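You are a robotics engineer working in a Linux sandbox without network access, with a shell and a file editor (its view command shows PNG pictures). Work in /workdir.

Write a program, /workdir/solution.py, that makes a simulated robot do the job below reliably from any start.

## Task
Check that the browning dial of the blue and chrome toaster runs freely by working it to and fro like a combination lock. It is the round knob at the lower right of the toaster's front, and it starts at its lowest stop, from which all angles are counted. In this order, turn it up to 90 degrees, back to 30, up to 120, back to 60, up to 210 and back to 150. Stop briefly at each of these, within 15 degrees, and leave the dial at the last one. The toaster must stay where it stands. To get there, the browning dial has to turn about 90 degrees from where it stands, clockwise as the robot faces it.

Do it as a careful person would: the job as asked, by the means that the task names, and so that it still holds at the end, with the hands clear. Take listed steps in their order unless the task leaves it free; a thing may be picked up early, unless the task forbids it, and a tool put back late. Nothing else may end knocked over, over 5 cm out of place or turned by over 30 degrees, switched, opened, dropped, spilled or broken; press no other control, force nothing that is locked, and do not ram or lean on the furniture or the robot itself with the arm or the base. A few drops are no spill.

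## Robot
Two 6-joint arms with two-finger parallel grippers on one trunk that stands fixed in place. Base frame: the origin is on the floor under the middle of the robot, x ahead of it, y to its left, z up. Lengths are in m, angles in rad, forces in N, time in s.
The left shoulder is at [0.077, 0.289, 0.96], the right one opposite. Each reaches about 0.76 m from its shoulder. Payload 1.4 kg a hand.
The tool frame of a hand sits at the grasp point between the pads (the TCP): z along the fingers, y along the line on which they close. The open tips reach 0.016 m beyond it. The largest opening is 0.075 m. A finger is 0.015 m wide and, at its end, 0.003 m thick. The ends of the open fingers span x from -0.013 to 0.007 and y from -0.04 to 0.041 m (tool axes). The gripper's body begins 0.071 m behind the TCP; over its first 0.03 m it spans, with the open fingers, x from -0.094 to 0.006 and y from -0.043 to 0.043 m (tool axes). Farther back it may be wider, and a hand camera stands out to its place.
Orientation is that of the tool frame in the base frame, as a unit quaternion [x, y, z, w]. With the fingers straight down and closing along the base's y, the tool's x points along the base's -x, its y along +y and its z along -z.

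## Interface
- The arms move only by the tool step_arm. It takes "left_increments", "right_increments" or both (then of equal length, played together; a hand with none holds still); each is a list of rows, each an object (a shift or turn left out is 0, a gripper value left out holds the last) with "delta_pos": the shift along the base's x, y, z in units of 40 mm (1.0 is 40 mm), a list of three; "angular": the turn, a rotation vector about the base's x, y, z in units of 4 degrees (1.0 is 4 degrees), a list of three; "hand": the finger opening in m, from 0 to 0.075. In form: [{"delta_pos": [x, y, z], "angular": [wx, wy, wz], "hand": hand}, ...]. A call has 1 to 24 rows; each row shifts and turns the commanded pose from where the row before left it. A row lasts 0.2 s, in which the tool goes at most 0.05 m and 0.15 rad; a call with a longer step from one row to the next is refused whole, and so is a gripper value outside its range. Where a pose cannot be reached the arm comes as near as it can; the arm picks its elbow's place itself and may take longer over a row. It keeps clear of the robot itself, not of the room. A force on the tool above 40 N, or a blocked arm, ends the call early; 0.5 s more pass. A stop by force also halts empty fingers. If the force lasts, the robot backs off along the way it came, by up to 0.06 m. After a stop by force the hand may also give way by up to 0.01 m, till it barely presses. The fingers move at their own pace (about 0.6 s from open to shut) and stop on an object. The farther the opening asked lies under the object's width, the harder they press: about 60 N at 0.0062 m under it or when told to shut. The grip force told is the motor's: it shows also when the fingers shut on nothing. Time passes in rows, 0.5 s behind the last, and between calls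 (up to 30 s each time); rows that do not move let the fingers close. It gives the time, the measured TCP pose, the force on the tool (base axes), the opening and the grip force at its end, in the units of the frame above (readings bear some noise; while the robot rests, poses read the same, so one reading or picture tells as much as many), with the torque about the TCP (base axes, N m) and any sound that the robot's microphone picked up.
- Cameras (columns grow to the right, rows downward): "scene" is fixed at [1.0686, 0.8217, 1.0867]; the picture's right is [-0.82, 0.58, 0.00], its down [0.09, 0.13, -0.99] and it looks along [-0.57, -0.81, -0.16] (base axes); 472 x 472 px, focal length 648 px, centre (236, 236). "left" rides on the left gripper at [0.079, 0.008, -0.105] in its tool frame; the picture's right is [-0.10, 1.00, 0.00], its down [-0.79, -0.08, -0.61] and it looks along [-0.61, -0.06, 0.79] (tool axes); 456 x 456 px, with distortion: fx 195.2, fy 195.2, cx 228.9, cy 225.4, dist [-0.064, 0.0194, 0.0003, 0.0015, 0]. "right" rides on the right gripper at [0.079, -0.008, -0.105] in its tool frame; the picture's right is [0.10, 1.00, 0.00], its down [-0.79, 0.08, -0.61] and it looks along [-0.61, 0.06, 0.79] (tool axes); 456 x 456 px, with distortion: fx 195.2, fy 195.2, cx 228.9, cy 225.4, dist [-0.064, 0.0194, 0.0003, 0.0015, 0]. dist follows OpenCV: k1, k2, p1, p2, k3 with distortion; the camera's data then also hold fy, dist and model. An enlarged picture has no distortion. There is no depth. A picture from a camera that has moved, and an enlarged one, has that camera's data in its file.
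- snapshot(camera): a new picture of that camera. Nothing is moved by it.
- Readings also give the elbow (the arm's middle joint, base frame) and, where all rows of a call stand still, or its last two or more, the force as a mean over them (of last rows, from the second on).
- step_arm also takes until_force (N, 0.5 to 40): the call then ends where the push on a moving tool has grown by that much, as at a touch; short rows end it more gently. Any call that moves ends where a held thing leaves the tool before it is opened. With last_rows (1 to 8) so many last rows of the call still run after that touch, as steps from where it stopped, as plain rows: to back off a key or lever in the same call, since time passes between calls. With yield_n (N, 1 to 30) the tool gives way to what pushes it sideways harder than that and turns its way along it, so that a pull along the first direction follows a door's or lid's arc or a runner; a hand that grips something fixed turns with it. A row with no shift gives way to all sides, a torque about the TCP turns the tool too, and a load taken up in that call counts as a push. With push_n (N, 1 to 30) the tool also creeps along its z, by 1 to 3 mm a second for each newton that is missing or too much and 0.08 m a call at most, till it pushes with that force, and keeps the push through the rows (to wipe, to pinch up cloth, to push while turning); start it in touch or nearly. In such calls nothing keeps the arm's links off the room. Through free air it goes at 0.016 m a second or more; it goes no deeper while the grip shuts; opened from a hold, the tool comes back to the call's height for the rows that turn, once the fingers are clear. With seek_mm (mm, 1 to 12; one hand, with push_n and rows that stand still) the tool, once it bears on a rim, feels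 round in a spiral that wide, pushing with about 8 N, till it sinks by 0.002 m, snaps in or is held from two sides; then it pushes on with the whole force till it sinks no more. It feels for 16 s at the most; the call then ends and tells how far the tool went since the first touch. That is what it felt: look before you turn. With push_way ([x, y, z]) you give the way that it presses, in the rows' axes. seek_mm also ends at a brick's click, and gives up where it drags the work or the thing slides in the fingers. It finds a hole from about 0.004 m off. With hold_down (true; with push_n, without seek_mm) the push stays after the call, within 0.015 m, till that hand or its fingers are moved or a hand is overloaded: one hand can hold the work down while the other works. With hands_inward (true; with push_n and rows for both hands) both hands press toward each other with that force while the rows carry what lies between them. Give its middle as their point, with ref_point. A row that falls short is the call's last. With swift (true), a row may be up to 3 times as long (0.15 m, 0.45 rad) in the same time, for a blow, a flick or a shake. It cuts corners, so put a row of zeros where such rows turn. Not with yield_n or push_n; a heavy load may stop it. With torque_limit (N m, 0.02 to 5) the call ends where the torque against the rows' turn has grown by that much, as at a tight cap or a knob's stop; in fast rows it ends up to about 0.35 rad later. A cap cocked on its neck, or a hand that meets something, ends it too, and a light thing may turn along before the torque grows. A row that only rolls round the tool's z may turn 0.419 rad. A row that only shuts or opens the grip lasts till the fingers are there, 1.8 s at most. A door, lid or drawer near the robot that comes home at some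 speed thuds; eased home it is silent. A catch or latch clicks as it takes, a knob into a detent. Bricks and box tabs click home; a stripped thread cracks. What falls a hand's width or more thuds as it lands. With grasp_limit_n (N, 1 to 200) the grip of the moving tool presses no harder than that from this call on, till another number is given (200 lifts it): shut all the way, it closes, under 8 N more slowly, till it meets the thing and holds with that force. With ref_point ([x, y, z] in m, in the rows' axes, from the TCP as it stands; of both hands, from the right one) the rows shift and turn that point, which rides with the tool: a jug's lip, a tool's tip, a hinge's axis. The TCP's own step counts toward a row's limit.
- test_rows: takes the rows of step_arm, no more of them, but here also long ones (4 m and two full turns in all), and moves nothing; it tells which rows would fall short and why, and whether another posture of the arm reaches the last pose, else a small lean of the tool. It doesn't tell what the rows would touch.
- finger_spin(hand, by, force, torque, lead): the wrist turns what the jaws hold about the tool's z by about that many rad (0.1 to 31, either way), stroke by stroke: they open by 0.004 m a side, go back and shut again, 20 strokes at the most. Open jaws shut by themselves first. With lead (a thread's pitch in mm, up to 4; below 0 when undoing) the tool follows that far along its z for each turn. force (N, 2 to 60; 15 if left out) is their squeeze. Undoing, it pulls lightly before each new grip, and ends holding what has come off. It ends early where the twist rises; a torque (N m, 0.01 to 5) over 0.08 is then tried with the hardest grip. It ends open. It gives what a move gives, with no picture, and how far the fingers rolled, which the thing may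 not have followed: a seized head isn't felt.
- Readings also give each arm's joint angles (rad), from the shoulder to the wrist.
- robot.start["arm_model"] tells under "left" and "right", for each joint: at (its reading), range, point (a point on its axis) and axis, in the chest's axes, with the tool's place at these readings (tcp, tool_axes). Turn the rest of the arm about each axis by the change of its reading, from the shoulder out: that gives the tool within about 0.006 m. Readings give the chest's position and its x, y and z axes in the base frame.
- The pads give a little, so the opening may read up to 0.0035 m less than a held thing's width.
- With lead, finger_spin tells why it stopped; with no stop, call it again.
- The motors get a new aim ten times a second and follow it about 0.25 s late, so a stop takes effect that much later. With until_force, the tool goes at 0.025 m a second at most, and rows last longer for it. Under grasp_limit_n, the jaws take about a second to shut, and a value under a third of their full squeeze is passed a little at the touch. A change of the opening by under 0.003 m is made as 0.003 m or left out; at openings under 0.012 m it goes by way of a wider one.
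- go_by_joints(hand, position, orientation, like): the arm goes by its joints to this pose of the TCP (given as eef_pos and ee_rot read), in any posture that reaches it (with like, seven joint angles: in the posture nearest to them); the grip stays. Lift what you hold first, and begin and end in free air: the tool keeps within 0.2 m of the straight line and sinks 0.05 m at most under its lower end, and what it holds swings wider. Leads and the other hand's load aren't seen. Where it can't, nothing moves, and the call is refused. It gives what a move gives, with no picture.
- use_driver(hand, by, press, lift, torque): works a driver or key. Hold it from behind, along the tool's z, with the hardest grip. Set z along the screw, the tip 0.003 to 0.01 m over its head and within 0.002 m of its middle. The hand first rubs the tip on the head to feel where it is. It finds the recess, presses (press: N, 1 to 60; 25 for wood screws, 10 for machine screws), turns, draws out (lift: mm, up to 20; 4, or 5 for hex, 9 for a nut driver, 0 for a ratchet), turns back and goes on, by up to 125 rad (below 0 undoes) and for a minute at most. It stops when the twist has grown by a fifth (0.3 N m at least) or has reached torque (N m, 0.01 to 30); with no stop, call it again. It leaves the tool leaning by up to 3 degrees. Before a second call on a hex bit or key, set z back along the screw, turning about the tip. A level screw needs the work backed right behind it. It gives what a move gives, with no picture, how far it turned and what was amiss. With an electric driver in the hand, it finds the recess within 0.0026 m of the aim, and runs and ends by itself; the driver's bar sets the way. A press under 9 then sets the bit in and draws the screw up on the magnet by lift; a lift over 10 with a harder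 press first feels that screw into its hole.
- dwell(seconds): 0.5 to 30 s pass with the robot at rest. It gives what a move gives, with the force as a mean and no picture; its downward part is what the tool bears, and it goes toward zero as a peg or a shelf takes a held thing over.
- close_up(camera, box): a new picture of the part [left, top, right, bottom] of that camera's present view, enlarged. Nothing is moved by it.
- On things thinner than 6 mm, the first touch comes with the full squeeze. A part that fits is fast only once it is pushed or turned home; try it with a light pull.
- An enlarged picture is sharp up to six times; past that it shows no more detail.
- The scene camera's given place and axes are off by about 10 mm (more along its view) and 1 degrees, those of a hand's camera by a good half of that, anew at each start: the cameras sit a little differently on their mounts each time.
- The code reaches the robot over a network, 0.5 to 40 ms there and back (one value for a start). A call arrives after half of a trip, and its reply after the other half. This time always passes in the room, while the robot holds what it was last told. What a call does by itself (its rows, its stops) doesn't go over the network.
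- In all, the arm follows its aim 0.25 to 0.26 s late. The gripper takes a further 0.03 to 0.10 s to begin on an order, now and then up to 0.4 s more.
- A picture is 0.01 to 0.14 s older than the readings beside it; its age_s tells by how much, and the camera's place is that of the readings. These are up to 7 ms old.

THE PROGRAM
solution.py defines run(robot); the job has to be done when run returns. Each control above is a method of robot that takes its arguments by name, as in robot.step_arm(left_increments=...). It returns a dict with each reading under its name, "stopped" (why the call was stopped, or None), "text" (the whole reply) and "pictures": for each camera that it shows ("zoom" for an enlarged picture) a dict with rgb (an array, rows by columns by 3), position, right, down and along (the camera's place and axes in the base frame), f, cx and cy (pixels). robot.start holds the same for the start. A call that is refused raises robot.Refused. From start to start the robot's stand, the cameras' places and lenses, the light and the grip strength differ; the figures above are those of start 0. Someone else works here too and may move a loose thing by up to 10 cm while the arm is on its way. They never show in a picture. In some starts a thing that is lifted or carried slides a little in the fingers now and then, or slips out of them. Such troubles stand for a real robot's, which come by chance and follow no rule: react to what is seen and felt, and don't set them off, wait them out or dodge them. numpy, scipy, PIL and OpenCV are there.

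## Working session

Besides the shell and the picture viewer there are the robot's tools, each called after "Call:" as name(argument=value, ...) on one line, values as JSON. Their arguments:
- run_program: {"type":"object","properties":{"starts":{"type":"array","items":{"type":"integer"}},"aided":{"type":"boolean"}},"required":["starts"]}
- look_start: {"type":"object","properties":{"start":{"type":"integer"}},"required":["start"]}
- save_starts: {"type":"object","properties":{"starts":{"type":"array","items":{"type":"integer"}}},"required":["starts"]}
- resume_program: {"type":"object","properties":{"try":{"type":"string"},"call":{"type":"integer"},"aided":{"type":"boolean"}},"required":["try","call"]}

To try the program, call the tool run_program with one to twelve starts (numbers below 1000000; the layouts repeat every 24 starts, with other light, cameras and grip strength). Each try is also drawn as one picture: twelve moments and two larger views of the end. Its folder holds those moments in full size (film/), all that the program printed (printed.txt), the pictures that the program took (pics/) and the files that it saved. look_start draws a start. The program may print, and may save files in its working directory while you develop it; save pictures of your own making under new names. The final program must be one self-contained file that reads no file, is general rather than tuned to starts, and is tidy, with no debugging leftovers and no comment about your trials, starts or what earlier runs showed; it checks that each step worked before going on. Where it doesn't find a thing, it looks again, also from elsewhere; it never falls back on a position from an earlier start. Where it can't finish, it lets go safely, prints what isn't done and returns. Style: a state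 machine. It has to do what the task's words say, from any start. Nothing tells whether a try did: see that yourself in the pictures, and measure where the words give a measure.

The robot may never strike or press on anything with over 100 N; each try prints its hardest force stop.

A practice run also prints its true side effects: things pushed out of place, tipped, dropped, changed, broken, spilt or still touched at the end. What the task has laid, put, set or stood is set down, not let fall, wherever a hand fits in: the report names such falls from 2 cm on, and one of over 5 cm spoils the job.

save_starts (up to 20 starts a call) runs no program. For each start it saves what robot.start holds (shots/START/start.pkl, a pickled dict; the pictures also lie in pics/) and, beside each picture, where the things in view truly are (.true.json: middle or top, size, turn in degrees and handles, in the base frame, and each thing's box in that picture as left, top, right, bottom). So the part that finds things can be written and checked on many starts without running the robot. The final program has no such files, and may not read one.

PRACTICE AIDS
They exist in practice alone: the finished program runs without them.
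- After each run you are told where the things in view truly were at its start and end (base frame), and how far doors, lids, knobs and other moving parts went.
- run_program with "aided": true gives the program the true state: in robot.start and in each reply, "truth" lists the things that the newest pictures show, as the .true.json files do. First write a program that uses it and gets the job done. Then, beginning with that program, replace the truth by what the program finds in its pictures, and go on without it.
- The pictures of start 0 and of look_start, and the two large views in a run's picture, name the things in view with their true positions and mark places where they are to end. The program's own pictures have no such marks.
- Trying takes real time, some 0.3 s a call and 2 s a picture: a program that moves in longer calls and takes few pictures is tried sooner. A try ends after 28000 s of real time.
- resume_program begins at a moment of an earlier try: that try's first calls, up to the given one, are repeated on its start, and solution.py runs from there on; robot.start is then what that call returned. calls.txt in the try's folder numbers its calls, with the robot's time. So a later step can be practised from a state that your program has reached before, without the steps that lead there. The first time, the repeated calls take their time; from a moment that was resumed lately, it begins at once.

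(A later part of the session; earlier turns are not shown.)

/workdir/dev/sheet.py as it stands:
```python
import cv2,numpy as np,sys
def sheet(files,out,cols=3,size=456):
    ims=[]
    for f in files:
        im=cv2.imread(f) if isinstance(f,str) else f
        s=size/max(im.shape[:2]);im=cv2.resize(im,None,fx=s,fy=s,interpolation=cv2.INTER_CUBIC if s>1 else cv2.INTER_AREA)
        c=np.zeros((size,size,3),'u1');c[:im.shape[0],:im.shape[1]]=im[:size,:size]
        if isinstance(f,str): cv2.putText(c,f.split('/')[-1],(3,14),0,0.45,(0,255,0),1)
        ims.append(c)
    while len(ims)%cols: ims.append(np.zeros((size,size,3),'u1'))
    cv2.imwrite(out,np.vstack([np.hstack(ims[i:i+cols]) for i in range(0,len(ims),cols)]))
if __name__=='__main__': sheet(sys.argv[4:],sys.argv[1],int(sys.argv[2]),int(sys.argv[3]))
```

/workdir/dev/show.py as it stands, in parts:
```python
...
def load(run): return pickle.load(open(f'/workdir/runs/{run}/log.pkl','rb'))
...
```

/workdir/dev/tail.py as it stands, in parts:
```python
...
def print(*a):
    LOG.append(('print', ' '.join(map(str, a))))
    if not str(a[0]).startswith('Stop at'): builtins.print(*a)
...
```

```bash
cd /workdir; python dev/show.py 014_start7 | grep -v "miss" | cut -c1-170 | head -150
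```

```text
1 search hand 0.075 F[ 0.0 -0.5 -0.1] w75.0 0.0
5 fingers 1.0
7 approach sup [0.95, 0.96, 0.95, 0.95, 1.0] pad [-36.0 143.0 190.3] roll 0.0  panel [765.5  28.9 791.3] true 0.0 [760.0  26.0 809.0]
8 approach hand 0.042 F[ 2.4 -1.2 -0.2] w42.0 0.1
10 approach sup [0.98] pad [ -0.1  59.3 121.5] roll 77.0 [ 0.4 10.8] panel [775.5  25.6 788.7] true 0.0 [760.0  26.0 809.0]
12 approach sup [0.88] pad [ 0.0 17.3 54.2] roll 81.0 [-14.8  12.9] panel [778.7  23.1 791.0] true 0.0 [760.0  26.0 809.0]
12 >>> hold 14 -15 81 0.0423 []
14 read sup [0.82] pad [-0.9 -1.8 32.3] roll 81.0 [-14.8  13.6] panel [780.1  21.5 792.8] true 0.0 [760.0  26.0 809.0]
        dial True 3.1
17 engage sup [0.82] pad [-0.8 -1.5 16.0] roll 66.5 [-14.9  13.8] panel [780.8  20.3 794.4] true 0.0 [760.0  26.0 809.0]
19 engage sup [0.82] pad [-1.5  0.3  0.9] roll 66.5 [-15.2  13.5] panel [781.5  19.2 794.8] true 0.0 [760.0  26.0 809.0]
20 grip hand 0.0 F[-4.7  2.0  1.8] w23.8 11.8
22 stroke hand 0.042 F[ 2.3 -1.9 -2.5] w41.8 0.0
24 read sup [0.93] pad [-2.7  0.3 26.5] roll 95.5 [-15.7  14.5] panel [777.7  18.9 795.4] true 28.3 [760.0  26.0 809.0]
        dial True 30.7
27 engage sup [0.82] pad [ 3.1  2.7 17.4] roll 66.2 [-14.7  13.6] panel [780.2  20.3 793.5] true 28.3 [760.0  26.0 809.0]
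29 engage sup [0.8] pad [-0.1 -0.5  1.5] roll 66.2 [-15.4  13.5] panel [781.1  19.5 795.3] true 28.3 [760.0  26.0 809.0]
30 grip hand 0.0 F[-7.0  2.1  3.8] w23.6 13.9
32 stroke hand 0.042 F[-1.9  1.6 -0.6] w41.6 0.2
34 read sup [0.93] pad [-3.4 -0.3 27.3] roll 95.8 [-16.0  14.5] panel [777.8  18.9 795.3] true 56.7 [760.0  26.0 809.0]
        dial True 57.3
37 engage sup [0.81] pad [ 3.2  3.4 16.4] roll 65.0 [-14.5  13.7] panel [780.2  20.0 793.8] true 56.7 [760.0  26.0 809.0]
39 engage sup [0.83] pad [-0.1 -0.2  2.1] roll 65.0 [-15.2  13.5] panel [780.9  19.1 794.9] true 56.7 [760.0  26.0 809.0]
40 grip hand 0.0 F[-7.9  2.1  2.8] w23.6 11.4
42 stroke hand 0.042 F[ 7.5 -2.4 -5.2] w41.6 0.0
44 read sup [0.89] pad [-2.6 -0.3 27.3] roll 97.0 [-15.5  14.3] panel [777.6  18.9 795.4] true 88.1 [760.0  26.0 809.0]
        dial True 86.6
45 >>> Stop at 90 degrees: the dial reads 87. []
48 engage sup [0.92] pad [-0.3 -0.9 16.3] roll 95.2 [-14.9  13.9] panel [777.4  18.1 794.6] true 88.1 [760.0  26.0 809.0]
50 engage sup [0.86] pad [ 1.2 -0.9  1.6] roll 95.2 [-15.1  13.8] panel [779.3  20.1 795.4] true 88.1 [760.0  26.0 809.0]
51 grip hand 0.0 F[-4.0  1.9  2.2] w23.8 7.1
53 stroke hand 0.042 F[-1.0 -0.6  1.3] w41.6 0.1
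55 read sup [0.83] pad [ 1.0 -0.4 30.4] roll 66.8 [-13.9  14.4] panel [780.3  20.5 794.1] true 62.2 [760.0  26.0 809.0]
        dial True 62.0
58 engage sup [0.9] pad [-3.1 -3.8 14.2] roll 97.0 [-15.6  14.0] panel [777.8  18.1 794.9] true 62.2 [760.0  26.0 809.0]
60 engage sup [0.88] pad [-1.5 -0.8  1.3] roll 97.0 [-15.0  13.9] panel [777.8  17.3 795.7] true 62.2 [760.0  26.0 809.0]
61 grip hand 0.0 F[-5.4  2.8  1.5] w23.8 7.3
63 stroke hand 0.042 F[-3.6  1.7  2.5] w42.2 0.0
65 read sup [0.83] pad [ 1.0  0.1 29.7] roll 65.0 [-13.8  14.1] panel [779.1  17.0 794.5] true 30.7 [760.0  26.0 809.0]
        dial True 32.3
66 >>> Stop at 30 degrees: the dial reads 32. []
69 engage sup [0.83] pad [ 3.7  0.3 15.6] roll 66.4 [-15.4  14.1] panel [780.6  19.6 793.2] true 30.7 [760.0  26.0 809.0]
71 engage sup [0.83] pad [ 0.2 -1.8  2.4] roll 66.4 [-15.5  13.6] panel [781.2  19.0 795.0] true 30.7 [760.0  26.0 809.0]
72 grip hand 0.0 F[-5.0  1.9  2.2] w23.8 11.7
74 stroke hand 0.042 F[-2.9  0.9 -1.6] w41.8 0.1
76 read sup [0.92] pad [-2.9 -1.0 27.6] roll 95.6 [-15.6  14.4] panel [777.8  18.9 795.5] true 56.6 [760.0  26.0 809.0]
        dial True 57.1
79 engage sup [0.81] pad [ 3.2  2.1 16.8] roll 65.3 [-14.6  13.8] panel [780.1  20.1 793.6] true 56.6 [760.0  26.0 809.0]
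81 engage sup [0.84] pad [-0.4 -2.1  2.2] roll 65.3 [-15.1  13.9] panel [781.2  19.0 795.6] true 56.6 [760.0  26.0 809.0]
82 grip hand 0.0 F[-3.5  0.9  2.3] w23.4 11.6
84 stroke hand 0.042 F[-1.0  0.7 -1.2] w41.6 0.2
86 read sup [0.92] pad [-3.7 -1.7 26.4] roll 96.7 [-15.9  14.3] panel [777.8  18.9 795.7] true 87.1 [760.0  26.0 809.0]
        dial True 85.4
89 engage sup [0.82] pad [ 3.6  2.0 17.0] roll 72.3 [-14.7  13.9] panel [780.2  20.3 793.9] true 87.1 [760.0  26.0 809.0]
91 engage sup [0.81] pad [ 0.6 -1.7  1.5] roll 72.3 [-14.8  13.9] panel [780.7  19.4 794.8] true 87.1 [760.0  26.0 809.0]
92 grip hand 0.0 F[-2.2  0.2  2.2] w24.0 7.3
94 stroke hand 0.042 F[-0.2  0.8 -3.1] w41.8 0.1
96 read sup [0.82] pad [-3.3  0.0 27.0] roll 89.7 [-15.0  14.1] panel [778.2  18.4 795.2] true 101.8 [760.0  26.0 809.0]
        dial True 99.7
99 engage sup [0.78] pad [ 1.8  2.4 17.1] roll 70.9 [-14.7  13.7] panel [780.3  20.2 793.8] true 101.8 [760.0  26.0 809.0]
101 engage sup [0.8] pad [ 0.6 -0.1  0.8] roll 70.9 [-15.5  13.6] panel [780.8  19.2 795.0] true 101.8 [760.0  26.0 809.0]
102 grip hand 0.0 F[-4.2 -0.1  2.1] w23.8 11.9
104 stroke hand 0.042 F[ 0.0  0.4 -2.7] w41.6 0.0
106 read sup [0.9] pad [-4.0  0.3 26.2] roll 91.1 [-15.4  14.2] panel [778.0  18.6 795.3] true 120.6 [760.0  26.0 809.0]
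        dial True 117.3
107 >>> Stop at 120 degrees: the dial reads 117. []
110 engage sup [0.92] pad [-0.8 -1.1 15.8] roll 95.3 [-15.2  14.0] panel [777.8  18.0 794.9] true 120.6 [760.0  26.0 809.0]
112 engage sup [0.87] pad [-0.0  0.9  1.0] roll 95.3 [-15.1  13.8] panel [778.2  17.4 795.5] true 120.6 [760.0  26.0 809.0]
113 grip hand 0.0 F[-6.0  2.3  2.5] w23.6 13.3
115 stroke hand 0.042 F[-4.0  0.4  2.3] w42.0 0.0
117 read sup [0.81] pad [ 2.5  0.5 30.0] roll 66.7 [-14.1  14.3] panel [778.7  17.9 794.4] true 98.1 [760.0  26.0 809.0]
        dial True 97.2
120 engage sup [0.88] pad [-0.6 -1.9 15.0] roll 90.3 [-15.4  13.7] panel [778.0  17.2 794.9] true 98.1 [760.0  26.0 809.0]
122 engage sup [0.86] pad [-0.6  0.5  1.3] roll 90.3 [-15.2  13.7] panel [778.5  16.8 795.3] true 98.1 [760.0  26.0 809.0]
123 grip hand 0.0 F[-3.8  2.3  2.3] w23.6 10.8
125 stroke hand 0.042 F[-2.0 -0.2  2.4] w42.4 0.1
127 read sup [0.79] pad [ 1.6  0.3 29.5] roll 71.7 [-14.4  14.3] panel [778.6  17.3 794.5] true 81.6 [760.0  26.0 809.0]
        dial True 81.1
130 engage sup [0.89] pad [ 0.3 -0.8 15.4] roll 91.5 [-15.6  13.8] panel [778.0  18.0 794.5] true 81.6 [760.0  26.0 809.0]
132 engage sup [0.87] pad [-0.3 -0.5  1.5] roll 91.5 [-15.0  13.9] panel [778.1  17.2 795.5] true 81.6 [760.0  26.0 809.0]
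133 grip hand 0.0 F[-6.4  3.2  3.5] w23.8 12.5
135 stroke hand 0.042 F[-4.9  2.1  2.8] w42.2 0.1
137 read sup [0.82] pad [ 1.2  0.1 28.8] roll 70.5 [-13.7  14.4] panel [778.7  17.5 794.3] true 66.3 [760.0  26.0 809.0]
        dial True 67.6
140 engage sup [0.88] pad [ 0.0 -1.9 15.5] roll 84.8 [-15.7  13.8] panel [778.5  17.4 794.2] true 66.3 [760.0  26.0 809.0]
142 engage sup [0.84] pad [-0.9  0.1  0.7] roll 84.8 [-15.0  13.9] panel [778.4  16.6 795.0] true 66.3 [760.0  26.0 809.0]
143 grip hand 0.0 F[-2.3  1.2  1.9] w23.8 13.7
145 stroke hand 0.042 F[-9.9  2.8  5.0] w41.6 0.1
147 read sup [0.82] pad [ 1.4  0.4 29.0] roll 77.2 [-14.6  14.0] panel [778.5  17.4 794.9] true 58.5 [760.0  26.0 809.0]
        dial True 59.6
148 >>> Stop at 60 degrees: the dial reads 60. []
151 engage sup [0.81] pad [ 4.0  3.2 14.5] roll 66.0 [-15.1  13.5] panel [780.4  19.6 793.9] true 58.5 [760.0  26.0 809.0]
153 engage sup [0.82] pad [1.3 1.1 1.3] roll 66.0 [-15.3  13.3] panel [780.9  18.9 794.8] true 58.5 [760.0  26.0 809.0]
154 grip hand 0.0 F[-1.7  0.4  2.2] w24.0 7.2
156 stroke hand 0.042 F[-0.8  0.8 -1.3] w41.6 0.0
158 read sup [0.9] pad [-1.4  1.5 25.2] roll 96.0 [-15.7  14.0] panel [777.5  18.8 795.6] true 87.7 [760.0  26.0 809.0]
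        dial True 86.4
161 engage sup [0.81] pad [ 2.6  3.0 17.5] roll 65.5 [-14.7  13.8] panel [780.5  19.9 793.5] true 87.7 [760.0  26.0 809.0]
163 engage sup [0.83] pad [ 0.6 -0.6  1.9] roll 65.5 [-14.8  13.7] panel [781.0  19.0 794.8] true 87.7 [760.0  26.0 809.0]
164 grip hand 0.0 F[-5.0  2.0  2.1] w23.8 11.5
166 stroke hand 0.042 F[-1.0  1.0 -1.1] w41.6 0.0
168 read sup [0.92] pad [-4.1 -1.5 26.6] roll 96.5 [-15.9  14.3] panel [777.9  18.8 795.7] true 115.1 [760.0  26.0 809.0]
        dial True 111.9
171 engage sup [0.82] pad [ 3.2  3.9 18.3] roll 65.0 [-14.7  13.7] panel [780.4  19.7 793.0] true 115.1 [760.0  26.0 809.0]
173 engage sup [0.83] pad [-0.6 -1.1  1.7] roll 65.0 [-14.8  13.4] panel [781.1  18.8 795.1] true 115.1 [760.0  26.0 809.0]
174 grip hand 0.0 F[-2.0 -0.6  1.5] w23.8 6.9
176 stroke hand 0.042 F[-1.4  1.0 -1.5] w41.8 0.1
178 read sup [0.89] pad [-2.9 -0.6 25.4] roll 97.0 [-15.4  14.2] panel [777.6  19.0 795.4] true 144.7 [760.0  26.0 809.0]
        dial True 141.1
181 engage sup [0.84] pad [ 2.2  3.2 16.9] roll 69.5 [-14.6  13.6] panel [780.2  20.2 794.0] true 144.7 [760.0  26.0 809.0]
183 engage sup [0.8] pad [-1.7 -0.7  1.3] roll 69.5 [-15.5  13.4] panel [780.9  18.9 795.1] true 144.7 [760.0  26.0 809.0]
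184 grip hand 0.0 F[-1.8  0.5  1.0] w23.6 12.0
186 stroke hand 0.042 F[-3.5  1.5 -0.3] w42.2 0.0
188 read sup [0.91] pad [-2.9  0.9 26.4] roll 92.5 [-15.4  14.5] panel [777.7  18.5 795.3] true 163.7 [760.0  26.0 809.0]
        dial True 159.8
191 engage sup [0.83] pad [ 2.8  3.0 16.9] roll 68.5 [-14.7  13.6] panel [780.0  20.2 793.7] true 163.7 [760.0  26.0 809.0]
193 engage sup [0.8] pad [ 0.5 -0.8  3.1] roll 68.5 [-14.9  13.3] panel [780.9  19.0 794.8] true 163.7 [760.0  26.0 809.0]
195 engage sup [0.8] pad [ 0.3 -1.0  2.2] roll 68.5 [-14.9  13.3] panel [781.0  18.8 794.7] true 163.7 [760.0  26.0 809.0]
196 grip hand 0.0 F[-0.4  0.2  2.0] w24.0 11.6
198 stroke hand 0.042 F[-1.7  1.0 -2.1] w41.8 0.1
200 read sup [0.9] pad [-4.0 -1.3 25.5] roll 93.5 [-15.7  14.6] panel [777.6  18.2 795.1] true 185.2 [760.0  26.0 809.0]
        dial True 181.5
203 engage sup [0.83] pad [ 2.5 -0.2 18.3] roll 66.7 [-14.4  14.0] panel [780.4  20.4 793.8] true 185.2 [760.0  26.0 809.0]
205 engage sup [0.83] pad [ 0.1 -1.2  2.3] roll 66.7 [-14.8  13.7] panel [781.0  19.0 794.8] true 185.2 [760.0  26.0 809.0]
206 grip hand 0.0 F[-7.7  2.3  2.7] w23.6 14.6
208 stroke hand 0.042 F[-0.2  0.4 -1.4] w41.6 0.1
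210 read sup [0.91] pad [-3.2  0.0 25.8] roll 95.3 [-15.4  14.1] panel [778.0  18.8 795.2] true 212.7 [760.0  26.0 809.0]
        dial True 210.6
211 >>> Stop at 210 degrees: the dial reads 211. []
214 engage sup [0.92] pad [-0.3 -2.2 15.7] roll 96.2 [-15.2  13.9] panel [777.6  17.9 794.6] true 212.7 [760.0  26.0 809.0]
216 engage sup [0.88] pad [ 0.3 -1.1  2.3] roll 96.2 [-15.1  13.9] panel [778.3  18.0 795.6] true 212.7 [760.0  26.0 809.0]
217 grip hand 0.0 F[-5.6  3.0  2.0] w23.4 11.5
219 stroke hand 0.042 F[-3.3  1.2  2.6] w41.8 0.1
221 read sup [0.82] pad [ 2.2 -1.0 30.1] roll 65.8 [-14.1  14.2] panel [780.4  20.4 794.5] true 193.2 [760.0  26.0 809.0]
        dial True 191.7
224 engage sup [0.87] pad [-2.7 -3.3 15.5] roll 91.4 [-15.6  14.1] panel [778.2  17.6 794.5] true 193.2 [760.0  26.0 809.0]
226 engage sup [0.86] pad [-1.8  0.7  2.2] roll 91.4 [-15.4  13.9] panel [778.0  16.9 795.3] true 193.2 [760.0  26.0 809.0]
227 grip hand 0.0 F[-8.8  4.8  3.3] w23.2 11.2
229 stroke hand 0.042 F[-1.3  0.6  1.6] w41.8 0.0
231 read sup [0.8] pad [ 1.8 -1.5 30.2] roll 70.6 [-14.4  14.6] panel [778.6  17.1 794.7] true 178.0 [760.0  26.0 809.0]
        dial True 176.5
234 engage sup [0.86] pad [ 2.5 -3.4 16.4] roll 94.2 [-15.8  13.9] panel [779.1  21.1 794.2] true 178.0 [760.0  26.0 809.0]
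236 engage sup [0.86] pad [ 0.2 -0.4  1.9] roll 94.2 [-15.2  14.2] panel [779.4  20.7 795.6] true 178.0 [760.0  26.0 809.0]
237 grip hand 0.0 F[-6.3  3.5  2.7] w23.6 11.6
239 stroke hand 0.042 F[-5.5  1.8  2.2] w42.0 0.0
241 read sup [0.83] pad [-0.3 -1.7 30.3] roll 67.8 [-13.8  14.2] panel [780.6  19.8 794.6] true 157.2 [760.0  26.0 809.0]
        dial True 154.9
242 >>> Stop at 150 degrees: the dial reads 155. []
245 verify sup [1.0] pad [ -0.3  83.7 122.3] roll 67.8 [-14.8  13.7] panel [774.5  21.8 787.9] true 157.2 [760.0  26.0 809.0]
        dial True 153.6
```

```bash
cd /workdir; python dev/show.py 014_start4 0 45 | cut -c1-170; cat dev/q7.py; python dev/q7.py | tail -30
```

```text
1 search hand 0.075 F[ 0.4  0.9 -0.6] w75.0 0.0
2     search miss [ 0.2 -1.6 -3.9] sag [-0.0 -0.2  0.1 -0.1  0.0 -0.0] [-1  1  1 -1  1 -1] F[ 0.2 -1.5  1.6] w75.0
5     calibrate miss [-6.3 -6.6  2.3] sag [-0.1 -0.6  0.4 -0.4 -0.1 -0.0] [-1  1 -1  1  1  1] F[ 8.1 -2.5  3.4] w75.0
6 fingers 0.89
8     approach miss [0.4 1.7 6.6] sag [-0.0 -0.5  0.7 -0.6 -0.2 -0.0] [ 1 -1  1 -1 -1 -1] F[ 1.1  0.2 -0.6] w75.0
9 approach sup [0.94, 0.94, 0.91, 0.94, 0.97] pad [-29.3 150.6 146.1] roll 0.0  panel [762.0  31.9 784.9] true 0.0 [760.0  26.0 809.0]
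10 approach hand 0.042 F[ 5.9 -0.9  1.3] w42.0 0.1
11     approach miss [-1.9  1.3 -1.3] sag [-0.0 -0.4  0.5 -0.7 -0.2 -0.0] [-1  1  1 -1 -1 -1] F[ 0.2 -0.5  2.6] w42.0
12 approach sup [0.96] pad [ -4.2  59.9 128.2] roll 73.0 [ 2.6 11.2] panel [778.1  29.1 782.6] true 0.0 [760.0  26.0 809.0]
13     approach miss [-1.2 -0.4  0.7] sag [-0.1 -0.3  0.3 -0.5 -0.3 -0.1] [-1  1 -1  1 -1 -1] F[-7.6  2.4  4.0] w42.0
14 approach sup [0.86] pad [-3.0 16.0 57.4] roll 81.0 [-9.6 12.3] panel [783.1  22.7 787.2] true 0.0 [760.0  26.0 809.0]
14 >>> hold 12 -10 81 0.033 []
15     read miss [-0.2 -0.2  2.3] sag [-0.1 -0.3  0.2 -0.3 -0.2 -0.1] [-1  1 -1  1 -1  1] F[-6.3  2.6  3.2] w42.0
16 read sup [0.86] pad [-1.5  0.8 32.6] roll 81.0 [-10.1  11.7] panel [784.8  20.1 788.5] true 0.0 [760.0  26.0 809.0]
        dial True 3.0
17     engage miss [-1.0  0.2 -2.2] sag [-0.1 -0.3  0.1 -0.3 -0.2 -0.1] [-1  1 -1 -1 -1  1] F[-5.9  1.9  4.0] w42.0
18     engage miss [0.2 1.5 1.2] sag [-0.0 -0.2  0.0 -0.2 -0.2 -0.1] [-1  1 -1  1  1  1] F[-8.0  2.4  3.9] w42.0
19 engage sup [0.8] pad [-1.0  0.2 17.6] roll 66.5 [-10.0  12.1] panel [787.2  19.9 789.4] true 0.0 [760.0  26.0 809.0]
20     engage miss [0.9 0.6 0.4] sag [-0.0 -0.3  0.3 -0.4 -0.2 -0.1] [-1  1 -1  1  1  1] F[-1.1  0.1  1.2] w42.0
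21 engage sup [0.78] pad [-1.8  0.2  5.7] roll 66.5 [-9.8 12.1] panel [792.9  16.8 789.3] true 0.0 [760.0  26.0 809.0]
21     engage miss [-5.4  1.9  0.3] sag [-0.0 -0.3  0.3 -0.4 -0.2 -0.1] [-1  1 -1  1  1  1] F[-1.1  0.1  1.2] w42.0
22 engage sup [0.79] pad [-1.9  0.1  5.7] roll 66.5 [-9.8 12.1] panel [792.9  16.8 789.3] true 0.0 [760.0  26.0 809.0]
24     engage miss [1.6 0.1 0.3] sag [-0.0 -0.4  0.5 -0.5 -0.2 -0.1] [ 1 -1  1 -1  1  1] F[ 6.3 -1.6 -3.5] w42.0
25     engage miss [-1.0  1.0  1.0] sag [ 0.0 -0.2  0.2 -0.3 -0.2 -0.1] [-1  1 -1  1 -1 -1] F[-7.0  2.9  3.4] w42.0
26 engage sup [0.79] pad [-1.4  0.9 10.9] roll 66.5 [-10.1  11.9] panel [787.5  17.8 789.5] true 0.0 [760.0  26.0 809.0]
27     engage miss [-0.3  0.2  0.7] sag [ 0.0 -0.1  0.1 -0.3 -0.1 -0.1] [ 1 -1  1 -1  1  1] F[10.6 -4.4 -6.0] w42.0
28     engage miss [-0.0 -0.5 -0.0] sag [ 0.0 -0.2  0.1 -0.2 -0.1 -0.1] [ 1  1 -1  1  1  1] F[-5.7  2.7  2.8] w42.0
29 engage sup [0.79] pad [-1.0 -0.1 14.2] roll 66.5 [-10.0  11.9] panel [786.3  16.6 789.6] true 0.0 [760.0  26.0 809.0]
30     engage miss [-0.7  0.0 -3.4] sag [-0.0 -0.4  0.4 -0.3 -0.2 -0.1] [ 1  1 -1  1  1  1] F[ 5.2 -1.7 -0.6] w42.0
31 engage sup [0.77] pad [-0.6 -3.8  5.4] roll 66.5 [-9.8 12.1] panel [790.6  14.0 789.6] true 0.0 [760.0  26.0 809.0]
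31     engage miss [-5.1  1.8  0.3] sag [-0.0 -0.4  0.4 -0.3 -0.2 -0.1] [ 1  1 -1  1  1  1] F[ 5.2 -1.7 -0.6] w42.0
32 engage sup [0.77] pad [-0.5 -3.9  5.4] roll 66.5 [-9.8 12.1] panel [790.6  14.0 789.7] true 0.0 [760.0  26.0 809.0]
34     engage miss [0.5 0.9 0.0] sag [ 0.0 -0.4  0.4 -0.4 -0.2 -0.2] [ 1 -1  1 -1  1  1] F[ 5.7 -1.8 -3.4] w42.0
35     engage miss [-1.0  0.2  1.3] sag [ 0.0 -0.2  0.1 -0.2 -0.2 -0.1] [ 1  1 -1  1  1 -1] F[-5.9  2.9  2.6] w42.0
36 engage sup [0.8] pad [ 0.7  1.3 11.5] roll 66.5 [-10.0  12.1] panel [786.5  16.1 789.9] true 0.0 [760.0  26.0 809.0]
37     engage miss [0.5 0.3 0.4] sag [ 0.0 -0.4  0.4 -0.5 -0.2 -0.1] [-1  1 -1  1 -1 -1] F[ 2.5 -1.0  0.2] w42.0
38 engage sup [0.78] pad [0.9 0.9 4.8] roll 66.5 [-10.0  11.8] panel [791.9  15.8 789.2] true 0.0 [760.0  26.0 809.0]
38     engage miss [-4.5  1.6  0.3] sag [ 0.0 -0.4  0.4 -0.5 -0.2 -0.1] [-1  1 -1  1 -1 -1] F[ 2.5 -1.0  0.2] w42.0
39 engage sup [0.79] pad [0.9 0.9 4.8] roll 66.5 [-10.0  11.8] panel [791.9  15.8 789.2] true 0.0 [760.0  26.0 809.0]
39 >>> Trouble in engage: the fingers do not line up with the knob []
41     recover miss [ 0.2 -0.9  1.3] sag [ 0.0 -0.4  0.5 -0.6 -0.2 -0.1] [ 1 -1  1 -1  1 -1] F[13.8 -4.8 -7.1] w42.0
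42     recover miss [-0.5  1.1  1.0] sag [ 0.0 -0.3  0.4 -0.5 -0.1 -0.1] [ 1 -1  1 -1  1  1] F[ 5.1 -1.1 -3.1] w42.0
43 search hand 0.075 F[ 4.4 -0.7 -1.7] w75.0 0.1
44     search miss [ 0.6 -1.1  2.0] sag [ 0.0 -0.3  0.4 -0.5 -0.1 -0.1] [-1 -1 -1  1 -1  1] F[-1.1  0.4 -2.1] w75.0
(65.0, 97.0)
import sys;sys.path.insert(0,'/workdir/dev')
from q5 import *
for run in '007_start0 007_start1 007_start2 009_start3 009_start4 008_start5 008_start7 009_start10 009_start11 009_start12 008_start13 009_start14 008_start23'.split():
    R=[(q,qt,g) for n,q,qt,g in rows(run) if qt is not None and n>9]
    e=np.array([258*(qt[2]-q[2])*np.sin((q[2]-np.radians(14))/2) for q,qt,g in R]);G=np.median([g for _,_,g in R],axis=0)
    print(run,len(R),f'e {np.median(e):.1f} +- {e.std():.1f}','dpos',G[:3]*1000,'drot',np.degrees(G[3:]),f'{np.degrees(norm(G[3:])):.1f}','min q3r',np.degrees(min(q[2] for q,_,_ in R)).round(1),'dq',np.degrees(np.median([q-qt for q,qt,_ in R],axis=0)))
007_start0 59 e 0.0 +- 0.9 dpos [-4.7 -6.7 11.5] drot [ 1.3 -1.6  0.8] 2.2 min q3r 41.0 dq [ 1.2 -0.7 -0.0 -0.5  2.5 -1.6]
007_start1 58 e 0.6 +- 3.0 dpos [ 0.4 -7.1  8.5] drot [ 0.6 -2.2  0.2] 2.2 min q3r 35.2 dq [ 0.8 -0.2 -0.3 -1.2  1.2 -1.0]
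007_start2 57 e -5.5 +- 0.4 dpos [-4.6 -3.5 18.6] drot [ 2.0 -4.0  0.0] 4.5 min q3r 37.0 dq [ 0.9 -2.2  3.6 -5.0  1.8 -3.7]
009_start3 58 e 4.1 +- 0.4 dpos [-2.9 -5.6  5.1] drot [-1.6 -0.5  2.2] 2.8 min q3r 48.6 dq [ 1.1  0.6 -2.2  1.0  3.3  1.8]
009_start4 29 e 19.7 +- 1.4 dpos [ 17.0  -4.6 -16.5] drot [4.4 2.5 1.2] 5.2 min q3r 46.5 dq [ 0.3  5.3 -9.2  9.2  2.1 -2.8]
008_start5 55 e 10.1 +- 0.3 dpos [11.6  0.1 -6.5] drot [ 0.9  1.5 -0.3] 1.8 min q3r 35.9 dq [-0.7  2.9 -6.4  5.3 -0.9 -0.2]
008_start7 63 e 13.5 +- 0.6 dpos [ 11.4  -4.5 -12.4] drot [-0.9  3.1  1.7] 3.6 min q3r 37.2 dq [ 0.3  4.2 -9.3  7.3  1.7  2.3]
009_start10 82 e 7.4 +- 0.5 dpos [ 4.4 -4.9  1.9] drot [ 2.4 -0.7  1.4] 2.9 min q3r 40.1 dq [ 0.8  1.7 -4.2  2.7  2.7 -2.1]
009_start11 65 e -10.0 +- 0.3 dpos [-6.8 -1.5 14.9] drot [-3.0 -2.4 -0.8] 4.0 min q3r 53.5 dq [ 0.2 -2.7  4.8 -5.7 -0.7  1.2]
009_start12 60 e -7.6 +- 0.4 dpos [-3.0  0.5 13.5] drot [-1.8 -2.6 -1.0] 3.4 min q3r 56.2 dq [-0.1 -1.8  3.5 -5.2 -0.9 -0.4]
008_start13 63 e 7.8 +- 0.4 dpos [ 7.5 -3.6 -0.2] drot [ 4.3 -0.7 -0.6] 4.4 min q3r 39.5 dq [ 0.1  2.1 -5.0  3.9  0.1 -4.2]
009_start14 58 e 7.7 +- 0.8 dpos [ 2.7 -4.4  0.7] drot [ 1.9 -0.0  1.7] 2.6 min q3r 40.1 dq [ 0.8  2.0 -4.8  3.5  2.8 -1.1]
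008_start23 69 e 0.5 +- 0.7 dpos [-5.1 -5.6 12.5] drot [ 0.3 -2.0  2.1] 2.9 min q3r 46.9 dq [ 1.4 -0.5 -0.2 -1.0  3.7 -0.7]
```

View /workdir/runs/014_start7/film.png

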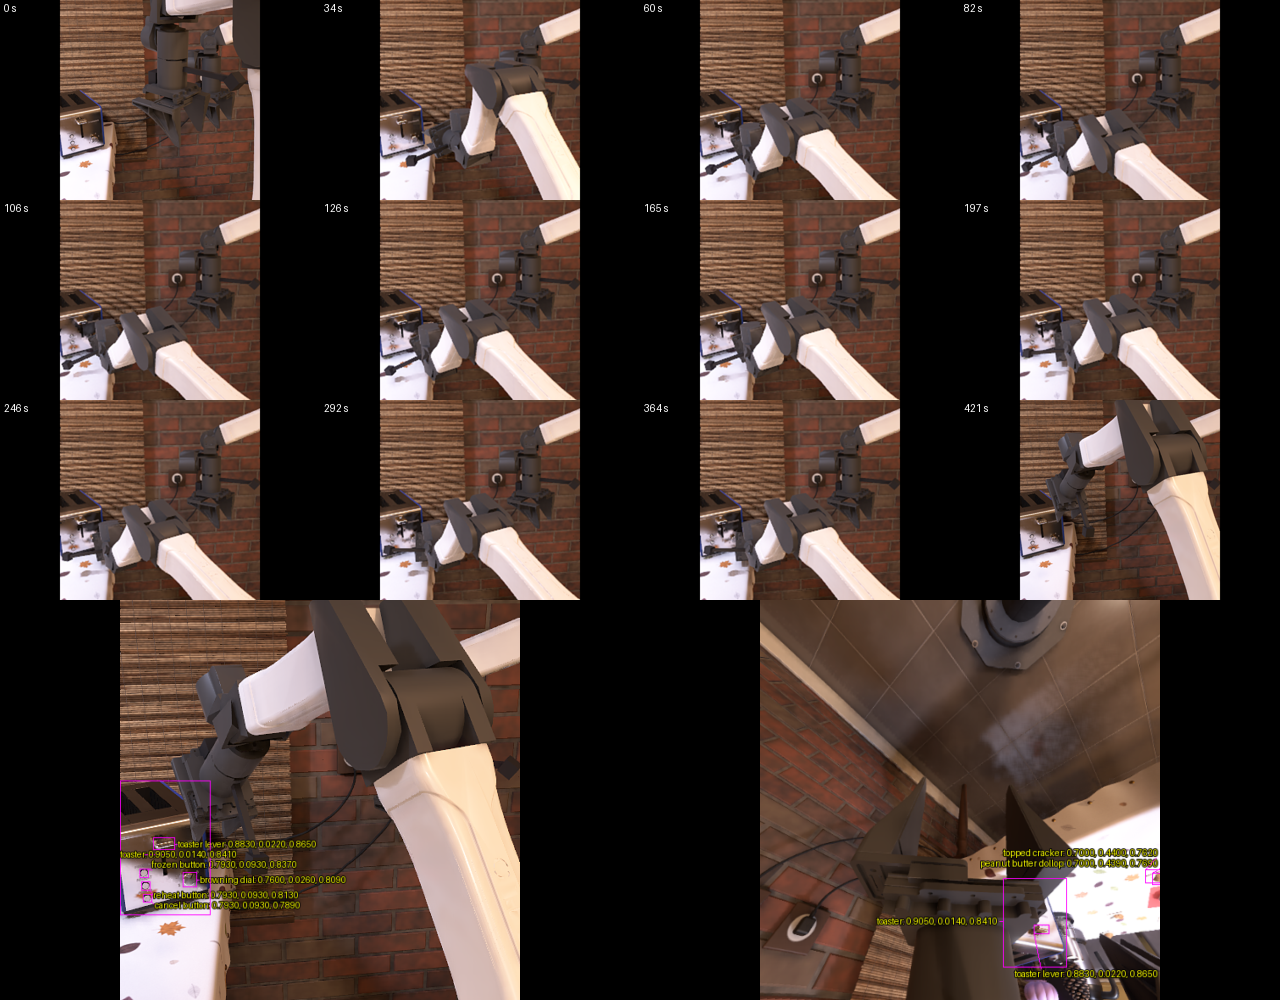

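```bash
cd /workdir; ls runs | tail -14; cat dev/q5.py; for r in 014_start10 014_start5 014_start3 014_start16; do echo $r; python dev/show.py $r | grep -B3 "Stop at" | grep -o "true [0-9.]*\|Stop at.*\." | tr '\n' ' '; echo; python - <<E
import pickle
L,_=pickle.load(open('/workdir/runs/$r/log.pkl','rb'))
s=[round(float(e[1]),2) for e in L if e[0]=='support']
print('support min',sorted(s)[:6],'fingers',[round(float(e[1]),2) for e in L if e[0]=='fingers'])
E
done
```

```text
009_start12
009_start14
009_start3
009_start4
010_start4
011_start4
012_start4
013_start4
014_start10
014_start16
014_start3
014_start4
014_start5
014_start7
import sys;sys.path.insert(0,'/workdir/dev')
from views import *
def truepanel(LOG):
    for e in LOG:
        if e[0]=='call' and e[4].get('truth'):
            d=[x for x in e[4]['truth'] if 'dial' in x['name']]
            if d: c=np.array(d[0]['centre']);break
    c=min([np.array(x) for x in ((0.690,-0.044,0.809),(0.725,-0.009,0.809),(0.7605,0.0265,0.809))],key=lambda x:norm(x-c))
    n=np.array([-0.9397,0.342,0]);return upright(c-0.007*n,n)
def rows(run,ns=None,refit=False):
    Lk=looks(run);LOG,start=load(run);L=Linkage(start);TP=truepanel(LOG)
    for n,l in Lk.items():
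        if ns and n not in ns: continue
        s=l.get('s') or l['prev']
        if s is None or (not refit and 's' not in l): continue
        T=tool_pose(l['read']);cam=T@s['mount'];pan=s['panel']
        if 's' not in l:
            P=Picture(l['pic']);P.mask_hand(inv(s['mount']),l['read']['left_width'])
            sup,pl=max((find_panel_near(P,inv(cam)@pan,d) for d in (0.012,0.04)),key=lambda f:f[0]);pan=cam@pl
        true=TP@inv(pan)@T;q=np.array(l['read']['left_joint angles'])[L.driven];qt=L.inverse(true,q+[0,-.1,.2,-.1,0,0])
        yield n,q,qt,gap(true,T)
if __name__=='__main__':
  for a in sys.argv[1:]:
    run,ns=a.split(':');print(run)
    for n,q,qt,g in rows(run,[int(x) for x in ns.split(',')],True): print(n,'true',np.degrees(qt),'read-true',np.degrees(q-qt),'dpos',g[:3]*1000,'drot',np.degrees(g[3:]))
014_start10
true 88.2 Stop at 90 degrees: the dial reads 87. true 31.0 Stop at 30 degrees: the dial reads 32. true 119.8 Stop at 120 degrees: the dial reads 117. true 61.8 Stop at 60 degrees: the dial reads 65. true 209.7 Stop at 210 degrees: the dial reads 208. true 150.9 Stop at 150 degrees: the dial reads 149. 
support min [0.54, 0.55, 0.72, 0.73, 0.74, 0.76] fingers [0.99]
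014_start5
true 88.9 Stop at 90 degrees: the dial reads 89. true 31.2 Stop at 30 degrees: the dial reads 32. true 118.9 Stop at 120 degrees: the dial reads 117. true 63.0 Stop at 60 degrees: the dial reads 62. true 210.8 Stop at 210 degrees: the dial reads 210. true 153.9 Stop at 150 degrees: the dial reads 153. 
support min [0.86, 0.86, 0.86, 0.86, 0.86, 0.87] fingers [0.95]
014_start3
true 90.3 Stop at 90 degrees: the dial reads 90. true 29.5 Stop at 30 degrees: the dial reads 31. true 119.9 Stop at 120 degrees: the dial reads 118. true 63.3 Stop at 60 degrees: the dial reads 62. true 211.5 Stop at 210 degrees: the dial reads 210. true 152.8 Stop at 150 degrees: the dial reads 154. 
support min [0.89, 0.89, 0.89, 0.89, 0.9, 0.9] fingers [0.97]
014_start16
true 91.4 Stop at 90 degrees: the dial reads 92. true 30.3 Stop at 30 degrees: the dial reads 33. true 119.4 Stop at 120 degrees: the dial reads 118. true 61.6 Stop at 60 degrees: the dial reads 62. true 211.2 Stop at 210 degrees: the dial reads 211. true 152.6 Stop at 150 degrees: the dial reads 151. 
support min [0.54, 0.86, 0.86, 0.86, 0.86, 0.86] fingers [0.91]
```

```bash
cd /workdir; for r in 010_start4 011_start4 012_start4 013_start4; do echo == $r; head -c 2500 runs/$r/printed.txt; done; python dev/show.py 014_start10 | grep -v miss | grep sup | awk '{print $1,$2,$4}' | tr '\n' ';' | cut -c1-2000
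```

```text
== 010_start4
survey [762.5  31.7 783.6]
-5 0.86 pad [ 1.2 -0.8 29.8] panel [785.1  21.0 789.7] pitch 3.3 q [ 81.4  57.1 -36.6] q-aim [-0.9  0.8 -0.4]
  w 0.88 pad [ 0.8 -0.8 30.2] panel [785.3  20.5 789.0] pitch 3.5 q [ 81.4  57.1 -36.5] q-aim [-0.9  0.8 -0.4]
-10 0.83 pad [ 0.3  0.7 31.1] panel [785.8  19.8 788.8] pitch 3.3 q [ 81.4  58.3 -39.0] q-aim [-1.2  0.1  0.4]
  w 0.85 pad [ 0.1  0.3 31.2] panel [785.9  19.8 788.8] pitch 3.5 q [ 81.4  58.3 -38.8] q-aim [-1.2  0.1  0.7]
-13 0.82 pad [-0.2 -0.6 32.1] panel [787.0  19.0 788.8] pitch 3.3 q [ 82.0  58.2 -40.2] q-aim [-0.9  0.7  0.5]
  w 0.81 pad [-0.7 -0.3 32.6] panel [787.3  18.3 788.6] pitch 3.2 q [ 82.0  58.2 -40.2] q-aim [-0.9  0.7  0.6]
-16 0.82 pad [-0.1  0.8 32.7] panel [787.4  19.3 788.5] pitch 3.2 q [ 82.6  58.1 -41.8] q-aim [-1.0  0.9 -0.1]
  w 0.82 pad [-0.3  0.8 32.6] panel [787.4  19.3 788.6] pitch 3.2 q [ 82.6  58.1 -41.8] q-aim [-1.0  0.9 -0.0]
-18 0.80 pad [ 0.0  1.4 32.5] panel [787.5  19.5 788.8] pitch 3.1 q [ 82.8  57.8 -41.9] q-aim [-1.2  0.9  0.4]
  w 0.82 pad [-0.4  1.4 32.7] panel [787.6  19.3 788.8] pitch 3.0 q [ 82.9  57.7 -42.0] q-aim [-1.1  0.9  0.3]
-20 0.82 pad [ 1.2  2.6 33.5] panel [787.9  19.3 788.9] pitch 3.0 q [ 83.1  57.6 -42.7] q-aim [-1.4  1.3  0.1]
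  w 0.80 pad [ 0.9  2.8 33.6] panel [787.9  19.3 789.0] pitch 2.9 q [ 83.1  57.6 -42.7] q-aim [-1.5  1.4  0.1]
-22 0.84 pad [ 0.5 -0.5 34.3] panel [788.5  18.7 788.7] pitch 2.9 q [ 84.2  56.5 -43.0] q-aim [-1.0  1.0  0.2]
  w 0.84 pad [ 0.3 -0.5 34.2] panel [788.6  18.8 788.9] pitch 2.8 q [ 84.3  56.4 -43.1] q-aim [-0.9  1.0  0.0]
-24 0.82 pad [-0.1  0.2 34.0] panel [788.6  19.2 789.1] pitch 2.9 q [ 84.7  55.8 -43.3] q-aim [-1.3  1.3  0.1]
  w 0.81 pad [-0.5  0.3 34.2] panel [788.6  18.9 789.1] pitch 2.9 q [ 84.7  55.8 -43.2] q-aim [-1.3  1.3  0.1]
-20 0.81 pad [-4.6  1.9 32.9] panel [786.8  16.3 789.6] pitch 3.0 q [ 83.4  57.2 -42.7] q-aim [ 0.7  0.1 -0.6]
  w 0.82 pad [-4.3  2.0 32.8] panel [786.7  16.4 789.6] pitch 3.0 q [ 83.3  57.3 -42.7] q-aim [ 0.7  0.2 -0.6]
-16 0.79 pad [-4.2  1.8 32.2] panel [785.7  17.3 789.5] pitch 3.0 q [ 82.3  58.6 -42.2] q-aim [ 0.7  0.5 -1.0]
  w 0.78 pad [-4.0  2.0 32.1] panel [785.7  17.3 789.4] pitch 3.0 q [ 82.3  58.6 -42.2] q-aim [ 0.6  0.5 -1.0]
-10 0.81 pad [-4.3  3.7 30.3] panel [784.9  17.7 789.2] pitch 3.3 q [ 81.2  58.4 -39.4] q-aim [ 0.6  1.0 -0.6]
  w 0.81 pad [-4.1  4.2 30.1] panel [784.6  17.5 789.4] pitch 3.2 q [ 81.2  58.5 -39.6] q-aim [ 0.5  1.1 -0.8]
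-5 0.86 pad [-4.5 -0.0 30.9] pan== 011_start4
survey [762.5  32.8 784.3]
== 012_start4
survey [762.3  32.1 784.6]
== 013_start4
survey [762.4  32.9 784.2]
7 approach [0.96,;10 approach [0.97];12 approach [0.89];14 read [0.83];17 engage [0.82];19 engage [0.84];24 read [0.89];27 engage [0.82];29 engage [0.82];34 read [0.89];37 engage [0.84];39 engage [0.85];44 read [0.9];48 engage [0.83];50 engage [0.74];55 read [0.72];57 read [0.8];60 engage [0.84];62 engage [0.79];67 read [0.8];71 engage [0.8];73 engage [0.85];78 read [0.88];81 engage [0.85];83 engage [0.83];88 read [0.89];91 engage [0.82];93 engage [0.84];98 read [0.87];102 engage [0.81];104 engage [0.76];109 read [0.78];112 engage [0.83];114 engage [0.76];119 read [0.82];123 engage [0.83];125 engage [0.85];130 read [0.89];133 engage [0.84];135 engage [0.84];140 read [0.86];143 engage [0.84];145 engage [0.83];150 read [0.89];153 engage [0.82];155 engage [0.84];160 read [0.88];163 engage [0.81];165 engage [0.85];170 read [0.89];174 engage [0.85];176 engage [0.73];181 read [0.76];184 engage [0.83];186 engage [0.76];191 read [0.8];195 verify [1.0];197 verify [0.99];
```

```bash
cd /workdir; python dev/show.py 014_start10 44 66 | cut -c1-170; python dev/views.py 014_start10:50,55,57,176,181,191
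```

```text
44 read sup [0.9] pad [-4.1 -1.8 28.8] roll 96.4 [-9.7 12.2] panel [772.0  17.2 811.9] true 88.2 [760.0  26.0 809.0]
        dial True 87.1
45 >>> Stop at 90 degrees: the dial reads 87. []
46     engage miss [0.7 0.9 0.1] sag [-0.0 -0.3  0.0  0.2 -0.1  0.0] [ 1 -1  1 -1 -1  1] F[ 6.8 -2.9 -2.9] w42.0
47     engage miss [-0.9 -1.0 -2.1] sag [-0.1 -0.3  0.0  0.2 -0.0  0.0] [ 1  1 -1  1 -1 -1] F[-7.7  3.0  3.5] w42.0
48 engage sup [0.83] pad [ 0.4 -1.1 15.2] roll 95.3 [-10.0  12.0] panel [771.4  16.4 810.8] true 88.2 [760.0  26.0 809.0]
49     engage miss [-0.6 -0.1  0.2] sag [-0.1 -0.2 -0.1  0.2  0.0 -0.0] [-1  1 -1  1 -1  1] F[-7.8  3.5  3.3] w42.0
50 engage sup [0.74] pad [2.5 0.3 0.6] roll 95.3 [-10.2  12.0] panel [772.2  18.5 810.8] true 88.2 [760.0  26.0 809.0]
51 grip hand 0.0 F[-9.5  4.0  5.0] w24.0 10.5
52     stroke miss [1.0 1.0 0.4] sag [-0.1 -0.2 -0.1  0.2  0.0 -0.0] [-1  1  1 -1 -1  1] F[10.2 -5.2 -0.8] w24.0
53 stroke hand 0.042 F[-0.8  0.1  0.3] w42.0 0.1
54     read miss [ 0.8  0.3 -0.3] sag [-0.1 -0.2 -0.0  0.1 -0.0 -0.0] [-1 -1  1 -1 -1 -1] F[ 8.2 -2.6 -4.4] w42.0
55 read sup [0.72] pad [ 1.4  0.1 32.6] roll 66.7 [-8.1 13.1] panel [775.7  18.6 811.5] true 59.9 [760.0  26.0 809.0]
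        dial False 58.6
56     read miss [ 0.0 -0.1  0.4] sag [-0.1 -0.2 -0.0  0.0 -0.0 -0.0] [-1 -1  1 -1 -1  1] F[ 8.8 -5.0 -5.9] w42.0
57 read sup [0.8] pad [ 2.0 19.0 48.2] roll 66.7 [-11.5  11.5] panel [774.7  22.3 811.8] true 59.9 [760.0  26.0 809.0]
        dial True 59.6
58     engage miss [-0.6  0.6 -0.8] sag [-0.0 -0.2 -0.1  0.1  0.0 -0.1] [ 1  1 -1  1  1 -1] F[-8.1  4.2  4.1] w42.0
59     engage miss [-0.5  0.6 -0.6] sag [-0.0 -0.2 -0.2  0.3 -0.0 -0.1] [-1  1 -1  1  1 -1] F[-1.7  1.3  0.0] w42.0
60 engage sup [0.84] pad [-5.8  0.5 14.6] roll 95.8 [-9.8 11.5] panel [772.0  17.6 810.2] true 59.9 [760.0  26.0 809.0]
61     engage miss [0.3 1.0 0.3] sag [-0.0 -0.2 -0.2  0.4 -0.1 -0.1] [ 1  1 -1  1  1 -1] F[-13.8   6.8   5.5] w42.0
62 engage sup [0.79] pad [-3.1 -0.2 -0.0] roll 95.8 [-9.6 11.9] panel [771.3  15.7 810.6] true 59.9 [760.0  26.0 809.0]
63 grip hand 0.0 F[-7.1  3.7  3.1] w24.1 10.4
64     stroke miss [ 1.0  2.2 -0.2] sag [-0.0 -0.2 -0.2  0.4 -0.1 -0.1] [-1  1  1 -1 -1  1] F[ 3.5 -1.5  0.8] w24.1
65 stroke hand 0.042 F[ 0.3 -0.7  0.1] w42.1 0.1
66     read miss [-0.1 -0.1 -0.6] sag [-0.0 -0.2 -0.2  0.2 -0.1 -0.1] [ 1 -1  1 -1 -1  1] F[ 5.0 -1.6 -4.0] w42.1
(65.0, 97.0)
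```

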